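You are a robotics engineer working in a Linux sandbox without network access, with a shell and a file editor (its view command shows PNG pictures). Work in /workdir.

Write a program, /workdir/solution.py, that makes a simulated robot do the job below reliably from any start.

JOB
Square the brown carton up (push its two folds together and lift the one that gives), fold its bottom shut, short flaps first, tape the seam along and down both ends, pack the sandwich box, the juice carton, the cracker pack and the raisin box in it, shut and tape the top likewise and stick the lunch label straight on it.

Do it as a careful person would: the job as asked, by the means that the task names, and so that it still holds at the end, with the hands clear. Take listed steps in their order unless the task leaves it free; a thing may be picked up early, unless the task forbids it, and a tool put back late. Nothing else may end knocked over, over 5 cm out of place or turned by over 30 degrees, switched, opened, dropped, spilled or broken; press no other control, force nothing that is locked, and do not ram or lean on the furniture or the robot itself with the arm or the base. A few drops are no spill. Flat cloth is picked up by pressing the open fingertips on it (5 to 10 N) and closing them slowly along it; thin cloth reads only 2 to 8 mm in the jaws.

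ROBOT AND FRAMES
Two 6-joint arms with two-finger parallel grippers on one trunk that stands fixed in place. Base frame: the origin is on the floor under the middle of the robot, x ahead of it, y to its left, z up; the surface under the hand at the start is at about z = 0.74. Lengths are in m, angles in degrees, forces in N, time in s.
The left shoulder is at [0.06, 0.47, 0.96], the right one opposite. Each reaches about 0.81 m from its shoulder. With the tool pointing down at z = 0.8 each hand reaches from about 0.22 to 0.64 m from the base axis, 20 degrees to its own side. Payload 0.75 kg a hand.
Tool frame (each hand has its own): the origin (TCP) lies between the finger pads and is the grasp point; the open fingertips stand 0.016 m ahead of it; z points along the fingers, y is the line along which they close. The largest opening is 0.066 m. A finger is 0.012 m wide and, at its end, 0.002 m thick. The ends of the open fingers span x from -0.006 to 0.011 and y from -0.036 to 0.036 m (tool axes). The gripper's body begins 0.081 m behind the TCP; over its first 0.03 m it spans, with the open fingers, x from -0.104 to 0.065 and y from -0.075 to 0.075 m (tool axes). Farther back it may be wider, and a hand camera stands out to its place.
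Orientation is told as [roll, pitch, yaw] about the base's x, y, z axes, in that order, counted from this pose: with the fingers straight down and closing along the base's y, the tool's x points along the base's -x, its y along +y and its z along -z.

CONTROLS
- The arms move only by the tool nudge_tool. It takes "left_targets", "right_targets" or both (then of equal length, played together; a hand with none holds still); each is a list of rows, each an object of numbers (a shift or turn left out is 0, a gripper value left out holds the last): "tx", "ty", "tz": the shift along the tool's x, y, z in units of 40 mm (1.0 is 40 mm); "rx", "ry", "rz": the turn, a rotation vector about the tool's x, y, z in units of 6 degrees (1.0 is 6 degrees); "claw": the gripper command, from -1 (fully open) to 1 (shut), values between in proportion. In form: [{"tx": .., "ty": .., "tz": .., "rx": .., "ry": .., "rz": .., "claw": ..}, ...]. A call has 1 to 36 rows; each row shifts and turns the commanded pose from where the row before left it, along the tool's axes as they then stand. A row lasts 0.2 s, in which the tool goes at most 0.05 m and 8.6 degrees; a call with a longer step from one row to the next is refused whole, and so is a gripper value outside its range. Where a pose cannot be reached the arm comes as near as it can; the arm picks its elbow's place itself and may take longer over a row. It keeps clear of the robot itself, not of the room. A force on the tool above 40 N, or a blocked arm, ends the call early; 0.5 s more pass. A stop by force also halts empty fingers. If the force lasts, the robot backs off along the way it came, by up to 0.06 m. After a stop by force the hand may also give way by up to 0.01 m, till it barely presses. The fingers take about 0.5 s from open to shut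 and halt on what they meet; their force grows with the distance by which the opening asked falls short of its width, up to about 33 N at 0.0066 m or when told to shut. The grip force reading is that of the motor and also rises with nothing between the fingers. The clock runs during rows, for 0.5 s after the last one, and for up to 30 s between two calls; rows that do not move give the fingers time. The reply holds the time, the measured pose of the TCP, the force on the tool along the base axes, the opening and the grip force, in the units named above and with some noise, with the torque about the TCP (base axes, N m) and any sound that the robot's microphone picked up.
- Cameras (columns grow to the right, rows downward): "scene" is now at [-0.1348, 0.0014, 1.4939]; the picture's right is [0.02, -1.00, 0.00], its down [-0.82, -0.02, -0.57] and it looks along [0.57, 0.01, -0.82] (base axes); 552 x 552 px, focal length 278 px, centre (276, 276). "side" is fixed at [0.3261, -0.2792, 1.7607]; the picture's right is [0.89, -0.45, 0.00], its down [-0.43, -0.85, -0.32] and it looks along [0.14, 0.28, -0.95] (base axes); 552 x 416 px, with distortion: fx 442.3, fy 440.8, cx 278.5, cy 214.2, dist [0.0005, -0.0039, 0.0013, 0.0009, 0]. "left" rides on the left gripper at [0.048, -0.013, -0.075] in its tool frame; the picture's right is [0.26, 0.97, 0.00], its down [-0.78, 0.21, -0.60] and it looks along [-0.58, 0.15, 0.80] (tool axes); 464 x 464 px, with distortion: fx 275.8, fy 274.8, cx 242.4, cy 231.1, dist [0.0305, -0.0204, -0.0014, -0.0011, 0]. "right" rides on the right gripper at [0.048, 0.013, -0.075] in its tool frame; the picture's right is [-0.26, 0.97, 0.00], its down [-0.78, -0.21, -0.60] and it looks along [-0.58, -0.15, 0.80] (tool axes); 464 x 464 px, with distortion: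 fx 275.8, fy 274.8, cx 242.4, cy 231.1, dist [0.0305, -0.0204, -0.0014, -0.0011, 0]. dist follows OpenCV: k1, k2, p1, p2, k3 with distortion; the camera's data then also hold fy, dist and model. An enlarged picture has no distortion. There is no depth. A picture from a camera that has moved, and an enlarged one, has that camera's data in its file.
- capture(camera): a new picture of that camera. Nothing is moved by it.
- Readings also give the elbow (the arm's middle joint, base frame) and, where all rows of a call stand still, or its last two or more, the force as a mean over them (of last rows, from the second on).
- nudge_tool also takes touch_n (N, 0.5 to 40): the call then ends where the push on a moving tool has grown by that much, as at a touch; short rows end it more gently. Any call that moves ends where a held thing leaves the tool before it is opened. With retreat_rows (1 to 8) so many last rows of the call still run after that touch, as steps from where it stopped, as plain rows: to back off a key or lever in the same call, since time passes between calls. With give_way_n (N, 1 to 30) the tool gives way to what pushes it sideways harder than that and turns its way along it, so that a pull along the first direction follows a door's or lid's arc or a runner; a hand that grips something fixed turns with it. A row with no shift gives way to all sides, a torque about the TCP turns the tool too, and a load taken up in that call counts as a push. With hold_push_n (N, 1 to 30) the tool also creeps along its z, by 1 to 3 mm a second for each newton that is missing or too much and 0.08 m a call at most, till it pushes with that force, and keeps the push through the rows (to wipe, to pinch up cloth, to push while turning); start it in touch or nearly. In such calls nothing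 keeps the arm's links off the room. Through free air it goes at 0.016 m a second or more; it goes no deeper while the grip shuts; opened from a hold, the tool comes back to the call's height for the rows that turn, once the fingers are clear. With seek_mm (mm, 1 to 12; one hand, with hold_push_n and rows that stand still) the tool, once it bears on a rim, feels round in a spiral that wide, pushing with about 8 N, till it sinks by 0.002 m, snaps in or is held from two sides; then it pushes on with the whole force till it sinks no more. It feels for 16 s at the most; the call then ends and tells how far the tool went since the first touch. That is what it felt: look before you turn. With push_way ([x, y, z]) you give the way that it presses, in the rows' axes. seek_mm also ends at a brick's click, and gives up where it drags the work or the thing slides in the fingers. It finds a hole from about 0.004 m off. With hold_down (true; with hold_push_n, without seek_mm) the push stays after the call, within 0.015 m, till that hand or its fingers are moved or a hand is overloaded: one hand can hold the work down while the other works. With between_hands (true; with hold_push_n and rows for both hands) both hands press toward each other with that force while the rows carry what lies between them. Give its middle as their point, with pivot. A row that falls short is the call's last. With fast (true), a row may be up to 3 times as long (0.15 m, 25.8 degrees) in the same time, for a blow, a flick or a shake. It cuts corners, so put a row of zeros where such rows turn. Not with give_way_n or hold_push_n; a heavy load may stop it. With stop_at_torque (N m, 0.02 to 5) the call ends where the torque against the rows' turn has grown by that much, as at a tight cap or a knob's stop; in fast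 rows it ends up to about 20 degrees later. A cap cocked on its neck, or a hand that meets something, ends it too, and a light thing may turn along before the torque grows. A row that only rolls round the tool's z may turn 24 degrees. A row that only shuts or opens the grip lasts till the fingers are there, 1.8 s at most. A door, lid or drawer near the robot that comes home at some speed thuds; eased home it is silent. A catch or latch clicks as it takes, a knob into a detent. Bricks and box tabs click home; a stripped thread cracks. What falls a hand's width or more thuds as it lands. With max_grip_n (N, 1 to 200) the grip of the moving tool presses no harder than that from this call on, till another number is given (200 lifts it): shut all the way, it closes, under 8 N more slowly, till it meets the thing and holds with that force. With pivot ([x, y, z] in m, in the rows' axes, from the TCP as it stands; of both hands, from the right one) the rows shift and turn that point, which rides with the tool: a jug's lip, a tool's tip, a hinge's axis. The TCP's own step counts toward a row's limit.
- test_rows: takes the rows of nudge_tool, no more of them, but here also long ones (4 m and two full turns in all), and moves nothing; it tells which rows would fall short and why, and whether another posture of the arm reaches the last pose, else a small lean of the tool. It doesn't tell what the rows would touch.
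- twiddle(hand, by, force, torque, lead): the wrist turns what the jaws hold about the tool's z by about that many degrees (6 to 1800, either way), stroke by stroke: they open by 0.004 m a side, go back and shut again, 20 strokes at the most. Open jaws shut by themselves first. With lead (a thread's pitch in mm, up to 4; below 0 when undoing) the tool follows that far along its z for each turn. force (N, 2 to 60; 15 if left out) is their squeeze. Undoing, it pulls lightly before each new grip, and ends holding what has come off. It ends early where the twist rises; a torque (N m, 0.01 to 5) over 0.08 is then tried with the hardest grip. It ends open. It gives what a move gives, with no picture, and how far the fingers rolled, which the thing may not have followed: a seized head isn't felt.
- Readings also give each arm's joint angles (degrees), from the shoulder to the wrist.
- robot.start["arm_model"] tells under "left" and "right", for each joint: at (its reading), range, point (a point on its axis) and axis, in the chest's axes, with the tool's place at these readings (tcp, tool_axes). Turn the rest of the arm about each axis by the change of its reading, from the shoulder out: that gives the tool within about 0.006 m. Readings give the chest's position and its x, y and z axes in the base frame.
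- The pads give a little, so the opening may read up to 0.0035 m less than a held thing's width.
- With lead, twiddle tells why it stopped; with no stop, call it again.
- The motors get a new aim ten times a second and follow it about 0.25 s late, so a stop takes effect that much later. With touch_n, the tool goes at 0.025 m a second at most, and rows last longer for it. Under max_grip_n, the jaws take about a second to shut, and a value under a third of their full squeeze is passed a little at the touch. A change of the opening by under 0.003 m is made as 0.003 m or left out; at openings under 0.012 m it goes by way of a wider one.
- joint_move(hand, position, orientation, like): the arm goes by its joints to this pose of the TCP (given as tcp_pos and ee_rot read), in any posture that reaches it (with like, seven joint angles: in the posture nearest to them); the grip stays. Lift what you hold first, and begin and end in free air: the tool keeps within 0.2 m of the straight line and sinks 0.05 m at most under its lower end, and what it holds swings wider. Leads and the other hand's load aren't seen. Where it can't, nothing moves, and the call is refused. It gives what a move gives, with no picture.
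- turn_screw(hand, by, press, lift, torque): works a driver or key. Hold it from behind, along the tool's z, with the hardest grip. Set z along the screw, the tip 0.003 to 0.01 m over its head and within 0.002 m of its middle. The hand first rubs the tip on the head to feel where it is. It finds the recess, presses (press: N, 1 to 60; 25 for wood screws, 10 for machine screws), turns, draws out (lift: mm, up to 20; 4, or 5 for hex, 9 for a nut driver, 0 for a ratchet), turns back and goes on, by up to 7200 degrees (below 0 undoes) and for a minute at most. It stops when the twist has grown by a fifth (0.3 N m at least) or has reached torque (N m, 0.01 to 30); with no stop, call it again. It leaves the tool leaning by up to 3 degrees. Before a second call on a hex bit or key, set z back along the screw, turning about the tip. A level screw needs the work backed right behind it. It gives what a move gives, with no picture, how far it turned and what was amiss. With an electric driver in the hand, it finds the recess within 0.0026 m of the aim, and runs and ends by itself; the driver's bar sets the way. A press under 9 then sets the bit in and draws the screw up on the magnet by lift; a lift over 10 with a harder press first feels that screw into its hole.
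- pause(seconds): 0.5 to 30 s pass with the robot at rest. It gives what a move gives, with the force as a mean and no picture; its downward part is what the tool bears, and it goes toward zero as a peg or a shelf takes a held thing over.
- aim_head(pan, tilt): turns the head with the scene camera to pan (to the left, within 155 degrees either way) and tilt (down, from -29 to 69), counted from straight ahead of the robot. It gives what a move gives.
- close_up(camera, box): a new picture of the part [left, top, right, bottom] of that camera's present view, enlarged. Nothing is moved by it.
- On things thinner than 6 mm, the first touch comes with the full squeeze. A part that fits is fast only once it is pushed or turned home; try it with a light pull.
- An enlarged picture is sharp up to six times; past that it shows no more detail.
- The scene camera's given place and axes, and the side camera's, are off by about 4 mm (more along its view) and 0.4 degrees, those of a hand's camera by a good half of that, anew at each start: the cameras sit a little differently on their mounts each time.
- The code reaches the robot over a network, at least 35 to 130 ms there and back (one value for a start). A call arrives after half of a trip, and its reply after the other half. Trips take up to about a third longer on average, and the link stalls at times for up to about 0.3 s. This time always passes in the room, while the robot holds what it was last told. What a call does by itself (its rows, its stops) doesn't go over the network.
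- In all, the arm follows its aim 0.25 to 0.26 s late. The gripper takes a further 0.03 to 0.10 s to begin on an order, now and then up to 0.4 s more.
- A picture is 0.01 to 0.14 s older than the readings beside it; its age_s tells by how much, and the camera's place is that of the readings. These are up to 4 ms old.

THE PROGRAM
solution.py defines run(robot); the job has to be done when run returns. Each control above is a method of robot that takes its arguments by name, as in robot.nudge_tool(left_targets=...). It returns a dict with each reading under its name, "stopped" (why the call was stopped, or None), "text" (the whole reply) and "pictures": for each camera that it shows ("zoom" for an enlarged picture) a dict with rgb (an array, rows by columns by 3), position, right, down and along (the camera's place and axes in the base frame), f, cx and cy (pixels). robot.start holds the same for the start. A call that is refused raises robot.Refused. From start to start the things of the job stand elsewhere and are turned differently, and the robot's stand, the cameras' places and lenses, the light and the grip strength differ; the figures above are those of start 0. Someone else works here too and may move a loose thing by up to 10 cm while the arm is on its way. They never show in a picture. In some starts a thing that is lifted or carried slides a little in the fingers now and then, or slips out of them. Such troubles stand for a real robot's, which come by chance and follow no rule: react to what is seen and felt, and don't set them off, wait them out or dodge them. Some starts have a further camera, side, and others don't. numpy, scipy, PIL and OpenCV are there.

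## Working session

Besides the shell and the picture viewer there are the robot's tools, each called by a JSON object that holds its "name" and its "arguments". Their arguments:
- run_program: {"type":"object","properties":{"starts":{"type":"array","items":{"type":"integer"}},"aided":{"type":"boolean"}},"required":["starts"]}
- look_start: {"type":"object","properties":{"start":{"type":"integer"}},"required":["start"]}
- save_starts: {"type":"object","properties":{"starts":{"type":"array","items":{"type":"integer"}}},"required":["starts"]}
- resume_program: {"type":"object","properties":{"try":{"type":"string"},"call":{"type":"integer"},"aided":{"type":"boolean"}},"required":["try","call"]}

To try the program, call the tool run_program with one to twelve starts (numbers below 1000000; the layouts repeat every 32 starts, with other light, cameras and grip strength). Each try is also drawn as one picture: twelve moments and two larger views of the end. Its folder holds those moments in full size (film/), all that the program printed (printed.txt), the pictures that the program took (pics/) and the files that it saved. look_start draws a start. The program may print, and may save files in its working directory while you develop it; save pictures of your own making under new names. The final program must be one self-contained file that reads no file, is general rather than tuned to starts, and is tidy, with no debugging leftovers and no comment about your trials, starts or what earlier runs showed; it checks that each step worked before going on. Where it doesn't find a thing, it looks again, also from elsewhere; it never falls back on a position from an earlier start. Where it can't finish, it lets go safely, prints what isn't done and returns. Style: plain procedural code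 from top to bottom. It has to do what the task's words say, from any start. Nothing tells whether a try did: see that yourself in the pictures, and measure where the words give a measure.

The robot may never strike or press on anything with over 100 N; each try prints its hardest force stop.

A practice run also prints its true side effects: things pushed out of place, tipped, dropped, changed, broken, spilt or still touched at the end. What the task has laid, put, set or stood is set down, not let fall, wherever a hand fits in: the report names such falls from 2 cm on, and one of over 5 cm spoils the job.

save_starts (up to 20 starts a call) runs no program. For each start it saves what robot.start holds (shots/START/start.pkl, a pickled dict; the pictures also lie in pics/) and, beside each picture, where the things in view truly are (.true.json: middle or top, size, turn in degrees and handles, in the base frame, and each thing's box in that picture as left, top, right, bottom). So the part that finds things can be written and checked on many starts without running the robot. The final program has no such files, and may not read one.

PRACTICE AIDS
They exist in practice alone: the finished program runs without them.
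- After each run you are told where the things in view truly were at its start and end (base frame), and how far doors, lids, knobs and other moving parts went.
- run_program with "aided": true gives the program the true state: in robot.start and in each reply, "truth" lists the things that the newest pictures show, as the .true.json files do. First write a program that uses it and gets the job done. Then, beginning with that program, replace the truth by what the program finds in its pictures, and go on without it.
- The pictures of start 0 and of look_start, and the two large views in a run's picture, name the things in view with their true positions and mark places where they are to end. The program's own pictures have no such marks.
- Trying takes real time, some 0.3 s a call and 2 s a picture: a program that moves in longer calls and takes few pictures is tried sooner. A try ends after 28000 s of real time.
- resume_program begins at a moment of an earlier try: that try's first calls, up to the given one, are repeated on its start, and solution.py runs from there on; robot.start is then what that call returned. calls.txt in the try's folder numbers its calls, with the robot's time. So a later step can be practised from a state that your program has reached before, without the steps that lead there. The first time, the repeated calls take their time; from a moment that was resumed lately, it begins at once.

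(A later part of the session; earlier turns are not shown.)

```bash
cd /workdir && cat src/30_things.py src/40_carton.py
```

```text
# --------------------------------------------------------- the loose things

def block(centre, sides):
    return (centre + (CORNERS - 0.5) * sides)[None]


def drum(x, y, radius, low, high):
    return np.array([[(x + radius * cosd(a), y + radius * sind(a), z) for a in range(0, 360, 18) for z in (low, high)]])


def lying(x, z):
    """The pose of a thing from its place and yaw on the table."""
    return vec(x[0], x[1], z), rz(x[2])


def numbers_of(pose):
    return vec(pose[0][0], pose[0][1], atand(pose[1][1, 0], pose[1][0, 0]))


PACKS = {"sandwich box": ("yellow", vec(0.125, 0.052, 0.04)), "juice carton": ("orange", vec(0.118, 0.047, 0.038)),
         "cracker pack": ("blue", vec(0.1, 0.045, 0.028)), "raisin box": ("red", vec(0.062, 0.042, 0.022))}
TRAY_TOP, GUN_LEVEL, LABEL_LEVEL = TABLE + 0.004, TABLE + 0.029, TABLE + 0.075
LEFT_SIDE, RIGHT_SIDE = vec(0.42, 0.33, TABLE), vec(0.43, -0.33, TABLE)
ROLLER, ROLLER_RADIUS = vec(0.1415, -0.0505, 0), 0.012
HANDLE = block(vec(-0.093, -0.017, 0), (0.128, 0.02, 0.03))
ROLL, HUB = drum(0.033, 0.0105, 0.054, -0.023, 0.025), drum(0.033, 0.0105, 0.037, 0.024, 0.025)
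LABEL, LABEL_BAND = block(0 * X, (0.114, 0.076, 0)), block(0.045 * X, (0.024, 0.076, 0))


def settle(cam, parts, pose, steps=(0.004, 0.004, 2)):
    """The pose on the table, near this one, at which the solids of all parts best cover their weights."""
    def score(x):
        return sum(under(cam, weights, placed(lying(x, pose[0][2]), solids))[0] for weights, solids in parts)

    return lying(climb(score, numbers_of(pose), steps)[0], pose[0][2])


def stands_out(cam, mask, pose, solid, margin):
    """How much more of the mask lies on the solid than on and round it."""
    wider = solid + np.sign(solid - solid.mean(1)) * (margin, margin, 0)
    return share(cam, mask, placed(pose, solid)) - share(cam, mask, placed(pose, wider))


def pack_mask(cam, name, near):
    """The patches of a pack's colour and of about its size, their white stripes and letters filled in."""
    mask = np.zeros(cam["rgb"].shape[:2], bool)
    for patch in blobs(colour(cam, PACKS[name][0]), 30):
        if bounding_box(on_level(cam, np.argwhere(patch)[::3, ::-1], near[2]))[1] < 0.21:
            mask |= patch
    stripe = int(min(0.012 * cam["f"] / norm(near - cam["position"]), 35))
    return grown(grown(mask, stripe), -stripe).astype(np.float32)


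def find_pack(cam, name, near, radius):
    solid = block(0 * X, PACKS[name][1])
    near = vec(near[0], near[1], TRAY_TOP + PACKS[name][1][2] / 2)
    own = pack_mask(cam, name, near)
    starts = [vec(p[0], p[1], yaw) for p in scattered(cam, own, near, radius, 0.014) for yaw in range(0, 180, 30)]
    x, score = best_of(lambda x: stands_out(cam, own, lying(x, near[2]), solid, 0.018), starts, (0.008, 0.008, 8))
    return settle(cam, [(own - 0.3, solid)], lying(x, near[2])) if score > 0.25 else None


def note_pack(name, pose):
    S["at"][name] = pose
    mark(name, pose, -PACKS[name][1] / 2, PACKS[name][1] / 2)


def look_for_packs():
    """Find the one blue thing, and then the other packs and the tray beside it."""
    blue = seek("cracker pack", lambda cam: find_pack(cam, "cracker pack", LEFT_SIDE, 0.36), "left", LEFT_SIDE, 0.34)[0]
    for name in PACKS:
        note_pack(name, seek(name, lambda cam: find_pack(cam, name, blue, 0.18), "left", blue, 0.24))
    a, b = S["at"]["sandwich box"][0], S["at"]["raisin box"][0]
    tray = vec(*(a + b)[:2] / 2, atand(*(a - b)[1::-1]))
    mark("tray", lying(tray, TABLE), (-0.148, -0.085, 0), (0.152, 0.085, 0.01))
    S["left edge"] = footprint(tray, (0.15, 0.085))[:, 1].max() + 0.04


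def gun_parts(cam):
    red, tape = colour(cam, "red"), colour(cam, "tape")
    return [(2 * red - 1, HANDLE), (red - 0.5, HUB), (np.maximum(red, tape) - 0.5, ROLL)]


def find_gun(cam):
    red, tape = colour(cam, "red"), colour(cam, "tape")

    def score(x):
        pose = lying(x, GUN_LEVEL)
        return stands_out(cam, red, pose, HANDLE, 0.02) + share(cam, red, placed(pose, HUB)) / 2 + share(cam, tape, placed(pose, ROLL))

    handles = scattered(cam, red, vec(0.35, -0.28, GUN_LEVEL), 0.3, 0.016)
    x, best = best_of(score, [vec(*(p - rz(yaw) @ HANDLE[0].mean(0))[:2], yaw) for p in handles for yaw in range(-150, -20, 15)], (0.008, 0.008, 4))
    return settle(cam, gun_parts(cam), lying(x, GUN_LEVEL)) if best > 1.15 else None


def note_gun(pose):
    S["at"]["gun"] = pose
    mark("gun", pose, (-0.03, -0.06, -0.029), (0.154, 0.065, 0.029))
    mark("gun handle", pose, (-0.157, -0.027, -0.029), (-0.03, -0.007, 0.015))


def look_for_gun():
    near = seek("tape gun", find_gun, "right", RIGHT_SIDE, 0.33)
    cam = head_picture(near[0], 0.18)
    note_gun(settle(cam, gun_parts(cam), near))


def label_parts(cam):
    green = colour(cam, "green")
    return [(np.maximum(green, hsv(cam)[2] > 0.68) - 0.5, LABEL), (green - 0.5, LABEL_BAND)]


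def find_label(cam, near, radius, yaws=range(-75, 76, 15)):
    """The label lying level with this place; its x runs from the white end to the green one."""
    parts, bands = label_parts(cam), scattered(cam, colour(cam, "green"), near, radius, 0.01)
    starts = [vec(*(p - 0.045 * heading(yaw))[:2], yaw) for p in bands for yaw in yaws]
    x, score = best_of(lambda x: sum(share(cam, weights, placed(lying(x, near[2]), solid)) for weights, solid in parts), starts, (0.006, 0.006, 6))
    return settle(cam, parts, lying(x, near[2])) if score > 0.45 else None


def look_for_feeder():
    near = seek("label", lambda cam: find_label(cam, vec(0.53, -0.3, LABEL_LEVEL), 0.3), "right", RIGHT_SIDE, 0.33)
    cam = head_picture(near[0], 0.11)
    S["at"]["label"] = settle(cam, label_parts(cam), near)
    mark("feeder", S["at"]["label"], (-0.057, -0.06, -0.075), (0.086, 0.06, 0.001))


def look_for_table_edge():
    """Find where the bright table top begins in front of the robot, and keep the work off its back."""
    plan, places = plan_view(head_picture(vec(0.3, 0, TABLE), 0.45), vec(0.3, 0), (0.14, 0.4), TABLE, 0.003)
    light = shades(plan)[2]
    bright = (light > 0.8 * np.percentile(light[:15], 85)).mean(1) > 0.1
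    S["edge"] = places[np.argmin(np.r_[bright[:-1], False]), 0, 0]
    back = max(0.58, S["edge"] + 0.34, footprint(S["carton"], FLAT)[:, 0].max() + 0.01)
    mark("back", (back * X + TABLE * Z, np.eye(3)), (0, -0.22), (0.3, 0.21, 0.27))


def look_for_brown_things():
    """Note what the head sees of the carton's colour that is not the carton."""
    cam = head_picture(vec(0.5, -0.03, TABLE + 0.08), 0.45)
    others = grown(grown(colour(cam, "card") > 0, -1), 3) & ~grown(cover(cam, flat_solids(*S["carton"])), 8)
    S["brown things"] = cam, others.astype(np.float32)


def survey():
    look_for_brown_things()
    look_for_table_edge()
    look_for_packs()
    look_for_gun()
    look_for_feeder()


# -------------------------------------------------------- seeing the carton
# Its axes: the origin in the middle of the walls, x along the seam, z toward the end that is being worked on.
# Its numbers: place and yaw, the skew of its short walls, the angles of the two short and the two long flaps at that end.

ON_FLAPS, ON_BOTTOM, ON_SIDE, ON_END = TABLE + vec(0.126, 0.052, 0.079, 0.109)  # heights of the origin
END, FLANK, LID = 0.109, 0.079, 0.053  # from the origin to a short wall, a long wall and the shut flaps
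SHORT_RIM, LONG_RIM = 0.0465, 0.0505  # from the origin to the flaps' hinges
OPEN, SHUT = (0, 0, 0, 0), (90, 90, 90, 90)
HIDDEN = 0.232  # up to here the robot itself hides the table from its head
TOWARD_ROBOT = (np.zeros(3), ry(-90))
EDGES = np.array([(0, 4), (1, 5), (2, 6), (3, 7), (0, 1), (2, 3), (4, 5), (6, 7)])  # the long edges of a plate


def carton_plates(skew, upper, lower):
    """The walls and the flaps in the carton's axes; long flaps that are folded press the short ones down."""
    upper = np.r_[np.maximum(upper[:2], np.interp(max(upper[2:]), (15, 30, 90), (-90, 80, 90))), upper[2:]]
    slant, plates = vec(sind(skew), cosd(skew), 0), []
    for k, s in enumerate((-1, 1, -1, 1)):
        along, length, rim, middle = (slant, SHORT, SHORT_RIM, s * LONG / 2 * X) if k < 2 else (-X, LONG, LONG_RIM, s * SHORT / 2 * slant)
        out = s * vec(along[1], -along[0], 0)
        hinge = middle + CARD / 2 * out
        plates.append((hinge, length * along, CARD * out, 2 * rim * Z))
        for up, angle in ((Z, upper[k]), (-Z, lower[k])):
            way, face = cosd(angle) * up - sind(angle) * out, sind(angle) * up + cosd(angle) * out
            plates.append((hinge + rim * up + FLAP / 2 * way, (length - 0.006) * along, CARD * face, FLAP * way))
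    plates = np.array(plates)
    return plates[:, :1] + (CORNERS - 0.5) @ plates[:, 1:]


def carton_shape(stance, x):
    height, R, lower = {"on its side": (TABLE + SHORT / 2 * cosd(x[3]) + CARD, rx(90), OPEN), "bottom up": (ON_FLAPS, np.eye(3), OPEN),
                        "on its end": (ON_END, ry(-90) @ rz(x[3]), SHUT), "upright": (ON_BOTTOM, np.eye(3), SHUT)}[stance]
    return placed((vec(x[0], x[1], height), rz(x[2]) @ R), carton_plates(x[3], x[4:], lower))


def edge_points(plates):
    a, b = plates[:, EDGES[:, 0], None], plates[:, EDGES[:, 1], None]
    return a + (b - a) * np.linspace(0.05, 0.95, 10)[:, None]


def in_sight(cam, plates):
    """Which points on the plates' edges neither a plate nor the robot hides."""
    points, middles = edge_points(plates), plates.mean(1)[:, None]
    to_cube = np.linalg.inv(plates[:, [4, 2, 1]] - plates[:, :1])
    start = (points.reshape(-1, 3) - middles) @ to_cube
    way = (cam["position"] - middles) @ to_cube - start + 1e-9
    half = np.sign(way) * (0.498, 0.45, 0.498)
    hidden = np.maximum(((-half - start) / way).max(2), 0) < ((half - start) / way).min(2)
    return ~hidden.any(0).reshape(points.shape[:3]) & (on_level(cam, project(cam, points), TABLE)[..., 0] > HIDDEN)


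def carton_clues(cam):
    """Per pixel: whether it shows card, and the doubled direction of the edges near it, spread ever less widely."""
    if "clues" not in cam:
        card = colour(cam, "card")
        places = on_level(cam, np.dstack(np.indices(card.shape)[::-1]), TABLE)
        survey_cam, others = S["brown things"]
        own = 1 - cv2.remap(others, project(survey_cam, places).astype(np.float32), None, cv2.INTER_LINEAR)
        light = np.sqrt(cv2.GaussianBlur(cam["rgb"].astype(np.float32).mean(2), (0, 0), 0.8) + 10)
        gx, gy = (cv2.Sobel(light, -1, *order) * 100 for order in ((1, 0), (0, 1)))
        lines = (cv2.Canny(gx.astype(np.int16), gy.astype(np.int16), 80, 130, L2gradient=True) > 0) * np.exp(2j * np.arctan2(gy, gx))
        fields = [2.5 * s * cv2.GaussianBlur(np.dstack([lines.real, lines.imag]).astype(np.float32), (0, 0), s) for s in (5, 2.5, 1)]
        arms = cover(cam, np.concatenate([placed(pose, block(0 * X, 2 * half)) for h in HANDS for pose, half in arm_boxes(h)]))
        cam["clues"] = card * own - (1 - card) * (hsv(cam)[2] > 0.3) * (places[..., 0] > HIDDEN) * ~grown(arms, 6), fields
    return cam["clues"]


def likeness(cam, plates, sharpness=2, shown=None):
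    """How well the plates cover the card in the picture and lie on its edges, in pixels."""
    card, fields = carton_clues(cam)
    pixels = project(cam, edge_points(plates)).astype(np.float32) - 0.5
    along = (pixels[:, :, 1:2] - pixels[:, :, :1]) @ (1, 1j) + 1e-9
    found = cv2.remap(fields[sharpness], pixels.reshape(-1, 10, 2), None, cv2.INTER_LINEAR).reshape(pixels.shape) @ (1, -1j)
    match = np.clip(-(found * (along / np.abs(along)) ** 2).real, 0, 1)
    return under(cam, card, plates)[0] + 2 * (np.abs(along) * (match - 0.4))[in_sight(cam, plates) if shown is None else shown].sum()


def mismatch(cam, plates):
    """The share of the picture along the plates' outline that is wrongly card or wrongly none."""
    card, body = carton_clues(cam)[0], grown(grown(cover(cam, plates), 4), -4)
    rim = np.r_[-card[grown(body, -2) & ~grown(body, -14)], card[grown(body, 14) & ~grown(body, 2)]]
    return (rim > 0).sum() / max((rim != 0).sum(), 1) if body.any() and (card[body] > 0).mean() > 0.4 else 1.0


def fit_carton(cam, stance, start, free=True):
    """The numbers near the start that suit the picture best; unless `free`, only place and yaw change."""
    steps = np.r_[0.008, 0.008, 4, (6, 0, 0, 0, 0) if stance == "on its side" else (2, 6, 6, 6, 6)] * np.maximum(np.arange(8) < 3, free)
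    x = climb(lambda x: under(cam, carton_clues(cam)[0], carton_shape(stance, x))[0], start, np.r_[0.012, 0.012, 6, [0] * 5], 2)[0]
    for sharpness in range(3):
        def score(x, shown=None):
            return likeness(cam, carton_shape(stance, x), sharpness, shown) - np.abs(x - start)[3:].sum() - 100 * np.maximum(x[4:] - 92, 0).sum()

        for flaps in ((4, 5), (6, 7), 4, 5, 6, 7) if steps[4] and sharpness < 2 else ():
            x = max([x] + [np.where(np.isin(range(8), flaps), angle, x) for angle in range(0, 91, 9)], key=score)
        shown = in_sight(cam, carton_shape(stance, x))
        x = climb(lambda x: score(x, shown), x, steps / 2 ** sharpness, 2)[0]
    return x


def note_carton(stance, place, skew=0, flaps=OPEN):
    S["stance"], S["carton"], S["skew"], S["flaps"] = stance, np.array(place[:3], float), skew, np.array(flaps, float)
    corners = carton_shape(stance, np.r_[0, 0, 0, skew, flaps]).reshape(-1, 3)
    mark("carton", lying(place, 0), corners.min(0), corners.max(0))


def carton_picture():
    return head_picture(vec(*S["carton"][:2], TABLE + 0.08), 0.29)


def see_carton(*stances):
    """Find in which of these stances the carton is, and where."""
    park(*HANDS)
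    for far in (0, 0.07, 0.14):
        cam, fits = carton_picture(), []
        for stance in stances:
            forms = [(skew, *OPEN) for skew in (88, 45, 0, -30)] if stance == "on its side" else [(0, *S["flaps"] * (stance == S["stance"]))]
            starts = [np.r_[S["carton"] + (a, b, yaw), form] for form in forms for a in {-far, 0, far} for b in {-far, 0, far}
                      for yaw in (range(-75, 91, 15) if far else [0])]
            starts.sort(key=lambda x: under(cam, carton_clues(cam)[0], carton_shape(stance, x))[0])
            for x in (fit_carton(cam, stance, start) for start in starts[-4:]):
                fits.append((likeness(cam, carton_shape(stance, x)), stance, x))
        _, stance, x = max(fits, key=lambda fit: fit[0])
        seen(cam, fits)
        if mismatch(cam, carton_shape(stance, x)) < (0.12 if far else 0.07):
            note_carton(stance, x, x[3], x[4:])
            return stance
    raise Trouble("the carton is not to be seen " + " or ".join(stances))


def standing(place=None):
    return lying(S["carton"] if place is None else place, ON_BOTTOM if S["stance"] == "upright" else ON_FLAPS)


def see_standing(stance, facing):
    """The pose of the standing carton, its x about the given way."""
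    see_carton(stance)
    if abs(wrap(S["carton"][2] - facing)) > 90:
        note_carton(stance, S["carton"] + (0, 0, 180), S["skew"], S["flaps"][[1, 0, 3, 2]])
    S["carton"][2] = facing + wrap(S["carton"][2] - facing)
    return standing()


def confirm_carton():
    """With the hands all but on the carton, see that it is still where it was."""
    cam, before = carton_picture(), np.r_[S["carton"], S["skew"], S["flaps"]]
    now = fit_carton(cam, S["stance"], before, free=False)
    gain = likeness(cam, carton_shape(S["stance"], now)) - likeness(cam, carton_shape(S["stance"], before))
    note("confirm", ((now - before)[:3] * (1000, 1000, 1)).round(), round(gain))
    if norm((now - before)[:3] * (1, 1, 0.002)) > 0.009 and gain > 1000:
        S["carton"] = now[:3]
        raise Trouble("the carton has been moved")


# ------------------------------------------------- choosing where to work

def best_place(cost, wish, steps):
    """The numbers near those wished for at which the cost is least."""
    def score(x):
        return -cost(x) - 0.02 * np.sum(((x - wish) / np.maximum(steps, 1e-9)) ** 2)

    x, value = climb(score, wish, steps, 3)
    if value < -2:
        others = [wish + 3 * (vec(*k) - 1) * steps for k in np.ndindex(*[3] * len(wish))]
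        x, value = max((x, value), best_of(score, others, steps, 2), key=lambda found: found[1])
    note("place", x, round(cost(x), 2))
    return x


def cramped(x, support):
    """A penalty for a standing carton that is near other things, or whose middle is not so far in from the table's edge."""
    ground = footprint(x, (END, FLANK))
    return 4 * crowding(ground) + 4 * lack(gap_to(ground, BODY), 0.01) + 20 * lack(x[0] - S["edge"], support)


def strains(ways):
    return sum(strain(hand, way) for hand, way in ways.items())
```

```bash
cd /workdir && cat src/45_square.py src/50_shut.py
```

```text
# ---------------------------------------------- squaring up and turning over

OUTER_TIP = vec(0.002, -0.033, 0.016)


def on_flat(hand, flat, across, azimuth):
    """The open fingertips on the flat carton."""
    point, way = vec(-0.13, across, 0.01) if hand == "left" else vec(0.09, across, 0.013), flat[2] + 90 + azimuth
    return tip_at(placed(lying(flat, TABLE), point), axes(heading(way, 12), y=heading(way + 90)))


def drag_way(flat, goal, bulge):
    return [flat + (goal - flat) * t + np.r_[bulge, 0] * sind(180 * t) for t in np.linspace(0, 1, 9)]


def drag_flat(flat, goal):
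    def cost(bulge):
        way = drag_way(flat, goal, bulge)[1:-1]
        room = sum(crowding(ground, 0.025, ("carton", "gun handle")) + crowding(ground) / 30 for ground in (footprint(x, FLAT) for x in way))
        return room + lack(min(x[0] for x in way) - S["edge"], 0.05) + 2000 * bulge @ bulge

    places, ways = drag_way(flat, goal, best_place(cost, vec(0, 0), (0.015, 0.015))), {}
    for h in HANDS:
        holds = [(across, SIDE[h] * azimuth) for across in (-0.02, 0, 0.02, 0.05) for azimuth in (50, 25, 0, 75)]
        ways[h] = min(([on_flat(h, x, *hold) for x in places] for hold in holds), key=lambda way: strain(h, way[::2]))
        approach(h, [shifted(ways[h][0], 0.06 * Z)] + ways[h], grip=0.066)
    move(*[shifted(way[0], 0.012 * Z) for way in ways.values()])
    confirm_carton()
    move(*[way[0] for way in ways.values()], speed=0.04, push={h: -6 * Z for h in HANDS}, least=3)
    st()
    move(*ways.values(), speed=0.05)
    move(*[shifted(way[-1], 0.07 * Z) for way in ways.values()], push={h: 0 * Z for h in HANDS})


def leaning(lean):
    return axes(vec(sind(lean), 0.15, -cosd(lean)), x=-Y)


def slid(angle, slide):
    """How far the bottom wall has been pushed to the right when the short walls are at this angle."""
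    return np.interp(angle, slide[1:], (0, slide[0]))


def at_left_fold(flat, slide, angle, gap=0.0):
    point = vec(-0.18 + slid(angle, slide) - gap, 0, np.interp(angle, (14, 32, 60), (0.002, 0.007, 0.012)))
    return compose(lying(flat, TABLE), tip_at(point, leaning(np.interp(angle, (15, 50, 88), (20, 22, 43)))))


def at_right_fold(flat, slide, angle, gap=0.0, lean=-24):
    point = vec(0.03 + slid(angle, slide) + SHORT * cosd(angle) + gap, 0, np.interp(angle, (14, 40), (0.002, CARD)) + SHORT * sind(angle))
    return compose(lying(flat, TABLE), (point - leaning(lean) @ OUTER_TIP, leaning(lean)))


def squaring_ways(flat, slide, first=2):
    angles = np.linspace(first, 88, 4)
    return {"left": [at_left_fold(flat, slide, first, 0.015)] + [at_left_fold(flat, slide, a) for a in angles],
            "right": [at_right_fold(flat, slide, first, 0.015)] + [at_right_fold(flat, slide, a) for a in angles]
            + [at_right_fold(flat, slide, a, lean=-18) for a in (110, 134)]}


def moved_along(x, by):
    return x[:3] + np.r_[by * heading(x[2])[:2], 0]


def squaring_cost(x):
    flat, slide = x[:3], (x[3], 32, 80)
    room = 2 * crowding(footprint(flat, FLAT), 0.03)
    support = 10 * lack(placed(lying(flat, TABLE), np.array([(-0.18, -0.05, 0), (0.18, -0.05, 0)]))[:, 0].min() - S["edge"], 0.005)
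    tube = lying(moved_along(flat, x[3] - SHORT / 2), ON_SIDE)
    clamps = {h: [compose(tube, clamping(h, FIRST_ROLL, gap)) for gap in (0, 0.02)] for h in HANDS}
    return room + support + strains(squaring_ways(flat, slide)) + strains(clamps) + 10 * lack(0.14 - x[3], 0)


def feel_table(hand, pose):
    """Touch the table under this pose with a fingertip; returns how much higher it lies than thought."""
    down = (TABLE - placed(pose, S["point"][hand])[2]) * Z
    go(hand, shifted(pose, down + 0.008 * Z), speed=0.04)
    check_free(hand, 0.006)
    go(hand, shifted(pose, down - 0.002 * Z), speed=0.02)
    higher = placed(pose_of(hand), S["point"][hand])[2] - TABLE
    note("table", round(1000 * higher, 1), force_on(hand))
    return np.clip(higher + 0.0005, -0.003, 0.006) * Z


def push_folds(flat, first, distance):
    """Push the folds together till the right one rises, lift it, and bend the walls on till they stay square."""
    slide, u = (distance, max(first, 32), max(first + 10, 80)), heading(flat[2])
    S["point"]["right"] = OUTER_TIP
    ways = squaring_ways(flat, slide, first)
    for h, way in ways.items():
        approach(h, [shifted(way[0], 0.08 * Z)] + way, grip=0 if h == "left" else 0.066)
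    move(*[shifted(way[0], 0.018 * Z) for way in ways.values()], speed=0.08)
    confirm_carton()
    lift = {h: feel_table(h, way[0]) if h == "left" or first < 5 else 0 * Z for h, way in ways.items()}
    reach = max((way[0][0] - shoulder(h))[0] * norm((way[0][0] - shoulder(h))[:2]) for h, way in ways.items())
    firm = min(20, 3.2 / reach)  # a farther arm gives way more

    def left(angle, gap=0.0):
        return shifted(at_left_fold(flat, slide, angle, gap), lift["left"])

    def right(angle, gap=0.0, lean=-24):
        return shifted(at_right_fold(flat, slide, angle, gap, lean), lift["right"])

    move(left(first, 0.015), right(first, 0.015), speed=0.05)
    move(left(first), right(first), speed=0.03)
    st()
    for angles, squeeze, press, options in (((2,), firm, 0, dict(least=8, rest=3)), ((6, 14), firm, 0, dict(speed=0.03, rest=2)),
                                            ((20, 26, 32), 6, 3, dict(speed=0.06)), ((42, 52, 62, 72, 80, 88), 2, 4, dict(speed=0.06))):
        angles = [a for a in angles if a >= first]
        if angles:
            move([left(a) for a in angles], [right(a) for a in angles], push={"left": squeeze * u, "right": -squeeze * u - press * Z}, **options)
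            watch(angles[-1])
    go("right", right(88, lean=-18), push=-1.5 * u - 9 * Z, least=3)
    go("left", shifted(left(88, 0.02), 0.01 * Z), push=0 * Z)
    step("left", 0.15 * Z - 0.05 * u)
    note_carton("on its side", moved_along(flat, distance - SHORT / 2))
    park("left")
    arc = [right(a, lean=-18) for a in np.linspace(88, 134, 7)]
    go("right", arc[1:], push=-u - 5 * Z, speed=0.07)
    call("pause", seconds=20)
    watch("over")
    go("right", arc[-2::-1], push=-4 * Z, speed=0.07)
    step("right", 0.02 * Z, push=0 * Z)
    S["point"]["right"] = 0.016 * Z
    step("right", 0.06 * Z + 0.08 * u)


def square_up():
    see_carton("on its side")
    if abs(S["skew"]) < 7:
        return True
    if S["skew"] > 82:
        note_carton("on its side", find_flat_carton()[0], 88)
    x, angle = S["carton"], 90 - S["skew"]
    if angle > 2:
        flat, first = moved_along(x, SHORT / 2 * (1 - cosd(angle))), min(angle, 75)
        slide = best_place(lambda s: strains(squaring_ways(flat, (s[0], first, first + 10), first)), vec(0), (0.02,))[0]
        return push_folds(flat, first, np.clip(slide, 0, 0.13))
    look_for_gun()
    here = min((np.r_[x, slide] for slide in np.arange(0.13, 0, -0.01)), key=lambda place: squaring_cost(place) + 10 * abs(place[3] - 0.12))
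    note("here", here, squaring_cost(here))
    there = best_place(squaring_cost, vec(max(0.39, S["edge"] + 0.08), 0.02, -90, 0.12), (0.02, 0.02, 6, 0.02))
    apart = norm((here - there)[:3] * (1, 1, 0.003))
    if apart > 0.06 or (apart > 0.012 and squaring_cost(here) > squaring_cost(there) + 1 + 10 * S["done"].count("drag")):
        drag_flat(x, there[:3])
        S["done"].append("drag")
        note_carton("on its side", there, 88)
    else:
        push_folds(x, 2, here[3])


# Half the distance between the clamped walls, the place held on them, the height of the origin while it rolls,
# and how far the hands lean back at first.
FIRST_ROLL, SECOND_ROLL = (END, vec(0, -0.012, 0.038), TABLE + 0.165, 45), (FLANK, vec(0, -0.02, 0.02), TABLE + 0.183, 25)


def clamping(hand, roll, gap=0.0):
    """The open fingertips on a wall, in axes whose x runs from the left hand to the right one."""
    s, up = -SIDE[hand], rx(roll[3]) @ Z
    return tip_at(roll[1] - s * (roll[0] + gap) * X, axes(s * cosd(9) * X - sind(9) * up, x=-up))


def clamp_ways(frames, roll):
    """The hands' ways as they close in on the carton, take it through these frames and draw back."""
    gaps = [0.015] + [0] * len(frames) + [0.02]
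    return {h: [compose(frame, clamping(h, roll, gap)) for frame, gap in zip(frames[:1] + frames + frames[-1:], gaps)] for h in HANDS}


def rolled(start, end, roll):
    """The frames of a carton that is lifted, has its near side turned up and is set down."""
    frames = [start]
    for t in np.linspace(0, 1, 7):
        p, R = blend(start, end, t)
        frames.append((vec(p[0], p[1], roll[2]), R @ rx(-90 * t)))
    return frames + [(end[0] - 0.004 * Z, end[1] @ rx(-90))]


def carry_carton(frames, roll):
    ways, a, b = clamp_ways(frames, roll), frames[0][1][:, 0], frames[-1][1][:, 0]
    for h in HANDS:
        approach(h, [shifted(ways[h][0], 0.1 * Z + 0.01 * SIDE[h] * a)] + ways[h], grip=0.066)
    move(*[way[0] for way in ways.values()])
    confirm_carton()
    move(*[way[1] for way in ways.values()], speed=0.04)
    move(*[way[1] for way in ways.values()], push={"left": 10 * a, "right": -10 * a}, least=3)
    watch("clamped")
    move(*[way[2:-2] for way in ways.values()], speed=0.08, push={"left": 10 * b, "right": -10 * b})
    watch("rolled")
    move(*[way[-2] for way in ways.values()], speed=0.05)
    watch("set down")
    move(*[way[-1] for way in ways.values()], push={h: 0 * Z for h in HANDS}, speed=0.06)
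    move(*[shifted(ways[h][-1], 0.13 * Z + 0.02 * SIDE[h] * b) for h in HANDS])


def stand_bottom_up():
    if see_carton("on its side", "bottom up") == "bottom up":
        return True
    if abs(S["skew"]) > 12:
        square_up()
        return False
    start = lying(moved_along(S["carton"], FIRST_ROLL[1][2] * sind(S["skew"])), ON_SIDE)

    def cost(x):
        carton = lying(x, ON_FLAPS)
        return cramped(x, 0.08) + strains(clamp_ways(rolled(start, carton, FIRST_ROLL), FIRST_ROLL)) + strains(creasing_ways(carton, 140)) + strain("right", [compose(carton, NEAR_FLAP[1])])

    goal = best_place(cost, vec(max(0.365, S["edge"] + 0.085), -0.01, -90), (0.02, 0.02, 6))
    carry_carton(rolled(start, lying(goal, ON_FLAPS), FIRST_ROLL), FIRST_ROLL)
    note_carton("bottom up", goal)


LEFT_FLAP = tip_at(vec(0, 0.077, 0.0925), axes(-cosd(30) * Z - sind(30) * X, x=-X))
NEAR_FLAP = [tip_at(vec(0.01, -0.077, 0.096), axes(-cosd(lean) * Z - sind(lean) * X, x=X)) for lean in (11, 24)]


def righting_way(x, goal):
    """The left hand's way as it takes the carton by a long flap from lying on its end to standing upright."""
    corners, way = slab(vec(-END, -FLANK, -LID), 2 * END * X, 2 * FLANK * Y, (LID + TIP) * Z), []
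    for t in np.linspace(0, 1, 9):
        p, R = blend(compose(lying(x, ON_END), TOWARD_ROBOT), lying(goal + (0, 0, 180), ON_BOTTOM), t)
        way.append(compose((vec(p[0], p[1], TABLE - (corners @ R[2]).min() + 0.012 * abs(sind(180 * t)) ** 0.5), R), LEFT_FLAP))
    return [compose(way[0], (-0.06 * Z, np.eye(3)))] + way


def packing_place():
    return vec(max(0.36, S["edge"] + 0.085), 0, -105)


def lay_on_end():
    if see_carton("bottom up", "on its end") == "on its end":
        return True
    start = lying((*S["carton"][:2], wrap(S["carton"][2] + 20, 180) - 110), ON_FLAPS)

    def cost(x):
        ways = clamp_ways(rolled(start, lying(x - (0, 0, 90), ON_END), SECOND_ROLL), SECOND_ROLL)
        return cramped(x - (0.03, 0, 0), 0.06) + strains(ways) + strain("left", righting_way(x, packing_place())[:5])

    goal = best_place(cost, vec(max(0.425, S["edge"] + 0.11), 0, -10), (0.02, 0.02, 6))
    carry_carton(rolled(start, lying(goal - (0, 0, 90), ON_END), SECOND_ROLL), SECOND_ROLL)
    note_carton("on its end", goal)


def stand_upright():
    if see_carton("on its end", "upright") == "upright":
        return True
    x = S["carton"]

    def cost(goal):
        carton = lying(goal, ON_BOTTOM)
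        mark("carton", carton, (-END, -FLANK, 0), (END, FLANK, TIP))
        packing = sum(strain("left", stowing_way(lying(goal + (0, 0, 180), ON_BOTTOM), name)[::2])
                      + min(easiest_grasp(name, S["at"][name])[0], 25) for name in PACKS)
        return cramped(goal, 0.07) + strain("left", righting_way(x, goal)) + packing + strains(creasing_ways(carton, 130)) + strain("right", [compose(carton, NEAR_FLAP[1])])

    goal = best_place(cost, packing_place(), (0.02, 0.02, 6))
    note_carton("on its end", x, S["skew"], S["flaps"])
    way = righting_way(x, goal)
    approach("left", way, grip=0.05)
    pinch_flap("left", way[1])
    go("left", way[2:], speed=0.08, spin=25)
    watch("righted")
    note_carton("upright", goal)
    jaws("left", 0.03)
    step("left", 0.07 * Z)


def pinch_flap(hand, grasp):
    go(hand, compose(grasp, (-0.045 * Z, np.eye(3))))
    confirm_carton()
    go(hand, grasp, speed=0.07)
    jaws(hand, 0, 4)
    note("flap", width_of(hand))


# ------------------------------------------------------------------ folding


def on_short_flap(carton, hand, angle, gap=0.0055):
    """The shut fingertips on the outside of this hand's short flap, folded so far."""
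    s, lean = -SIDE[hand], np.interp(angle, (0, 90, 145), (35, 27, 18))
    point = vec(-0.105 * s, 0.006, SHORT_RIM + 0.0015) + ry(s * angle) @ vec(-gap * s, 0, 0.06)
    return compose(carton, tip_at(point, axes(vec(s * sind(lean), 0.08, -cosd(lean)), x=-Y)))


def creasing_ways(carton, most):
    return {h: [on_short_flap(carton, h, 0, 0.035)] + [on_short_flap(carton, h, a) for a in np.linspace(0, most, 5)] for h in HANDS}


def fold_short_flaps(stance):
    carton = see_standing(stance, -90)
    if min(S["flaps"][:2]) > 62:
        return True
    most = 130 if stance == "upright" else 140
    for h, way in creasing_ways(carton, most).items():
        approach(h, way, grip=0)
    confirm_carton()
    move(*[[on_short_flap(carton, h, a) for a in range(0, most + 1, 10)] for h in HANDS], speed=0.07)
    call("pause", seconds=13)
    watch("creasing")
    move(*[[on_short_flap(carton, h, a, 0.012) for a in range(most - 10, 40, -15)] for h in HANDS], speed=0.08)
    move(*[shifted(aim_of(h), 0.05 * Z + 0.03 * SIDE[h] * carton[1][:, 0]) for h in HANDS])
    S["flaps"][:2] = 78


def on_long_flap(carton, hand, angle):
    """The side of the shut fingers on the edge of this hand's long flap, folded so far."""
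    s, lean = -SIDE[hand], np.interp(angle, (30, 70, 88), (91, 76, 66))
    R = axes(vec(0, -s * sind(lean), -cosd(lean)), x=s * Z)
    edge = vec(-0.02 * s, 0.075 * s, LONG_RIM) + rx(s * angle) @ vec(0, 0.004 * s, 0.076)
    return compose(carton, (edge - R @ vec(-0.0096 * s, 0, 0.002), R))


def on_both_short_flaps(carton, height):
    return compose(carton, tip_at(vec(0, -0.015, LONG_RIM + height), axes(0.36 * Y - Z, x=Y - 0.17 * X)))


def across_seam(carton, along, across, height=0.0):
    """The left hand's shut fingers lying on the long flaps."""
    R = axes(heading(-72, 71), x=Z)
    return compose(carton, (vec(along, across, LONG_RIM + 0.003 + height) - R @ vec(-0.006, 0, 0.016), R))


def taping_cost(x, level):
    """How hard it is to fold the long flaps, to tape them and to do the next step with the carton here."""
    carton, held = lying(x, level), hanging()
    cost = cramped(x, 0.055) + strains({h: [on_long_flap(carton, h, a) for a in (0, 45, 88)] for h in HANDS})
    cost += strain("right", [compose(carton, NEAR_FLAP[0])]) + strain("right", [on_both_short_flaps(carton, z) for z in (0.1, 0)])
    cost += strain("left", [across_seam(carton, 0, -0.04, 0.06), across_seam(carton, 0, -0.032), across_seam(carton, 0.02, 0.045)])
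    way = taping_way(carton, held)
    gun = np.vstack([placed(compose(pose, held), GUN_POINTS) for pose in way])
    cost += strain("right", way) + lack(gap_to(gun, BODY), 0.02) + crowding(gun, 0.02, ("carton", "gun", "gun handle"))
    if level == ON_BOTTOM:
        return cost + strain("right", labelling_way(carton)[::3])
    return cost + strains({h: [compose(lying(x - (0, 0, 90), level), clamping(h, SECOND_ROLL, 0.015))] for h in HANDS})


def shift_carton(goal):
    """Slide the standing carton to this place: by an open flap, or else between both hands."""
    frames = [blend(standing(), standing(goal), t) for t in np.linspace(0, 1, 9)]
    if S["flaps"][2] < 15:
        way = min(([compose(frame, grasp) for frame in frames] for grasp in NEAR_FLAP), key=lambda way: strain("right", way))
        approach("right", [shifted(way[0], 0.07 * Z)] + way, grip=0.04)
        pinch_flap("right", way[0])
        go("right", way, spin=25)
        jaws("right", 0.03)
        step("right", 0.06 * Z)
    else:
        holds = [(frames, (END, vec(0, 0, 0.01), 0, 20)), ([(p, R @ rz(-90)) for p, R in frames], (FLANK, vec(0, 0, 0.01), 0, 20))]
        carry_carton(*min(holds, key=lambda hold: strains(clamp_ways(*hold))))
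    note_carton(S["stance"], goal, S["skew"], S["flaps"])


def turn_for_taping(stance, slack=1.5):
    level = see_standing(stance, -60)[0][2]
    here = taping_cost(S["carton"], level)
    note("here", here)
    if here < slack:
        return True
    goal = best_place(lambda x: taping_cost(x, level), vec(max(0.355, S["edge"] + 0.06), -0.05, -28), (0.02, 0.02, 6))
    if norm((S["carton"] - goal) * (1, 1, 0.0025)) < 0.012 or here < taping_cost(goal, level) + slack:
        return True
    shift_carton(goal)


def fold_long_flaps(stance):
    if not turn_for_taping(stance, 10):
        return False
    if min(S["flaps"][2:]) > 38:
        return True
    carton = standing()
    w, loose = carton[1][:, 1], max(S["flaps"][2:]) < 25
    left, right = ([on_long_flap(carton, h, max(a, first - 5)) for a in range(0, 89, 8)] for h, first in zip(HANDS, S["flaps"][:1:-1]))
    approach("left", [shifted(left[0], 0.03 * Z + 0.03 * w)] + left, grip=0)
    if loose:
        approach("right", [on_both_short_flaps(carton, z) for z in (0.1, 0)], grip=0.066)
        go("right", on_both_short_flaps(carton, 0.03))
        confirm_carton()
        go("right", on_both_short_flaps(carton, -0.016), speed=0.04)
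    go("left", shifted(left[0], 0.008 * Z), speed=0.06)
    go("left", left[:2], speed=0.04, push=-6 * Z - 1.5 * w)
    go("left", left[2:7], speed=0.05, push=-8 * Z)
    watch("48")
    if loose:
        go("right", [shifted(on_both_short_flaps(carton, z), -out * w) for z, out in ((0.04, 0.015), (0.11, 0.04))])
    go("left", left[7:], speed=0.04)
    approach("right", [shifted(right[0], 0.03 * Z - 0.03 * w)] + right, grip=0)
    go("right", shifted(right[0], 0.008 * Z), speed=0.06)
    go("right", right[:2], speed=0.04, push=-6 * Z + 1.5 * w)
    go("right", right[2:6], speed=0.05, push=-8 * Z)
    watch("40")
    go("left", [on_long_flap(carton, "left", a) for a in (75, 60, 45)], speed=0.05, push=0 * Z)
    step("left", 0.04 * Z + 0.03 * w)
    go("right", right[6:], speed=0.04)
    call("pause", seconds=6)
    go("right", [on_long_flap(carton, "right", a) for a in (75, 60, 45)], speed=0.05, push=0 * Z)
    step("right", 0.04 * Z - 0.05 * w)
    S["flaps"][:] = 88, 88, 52, 52
```

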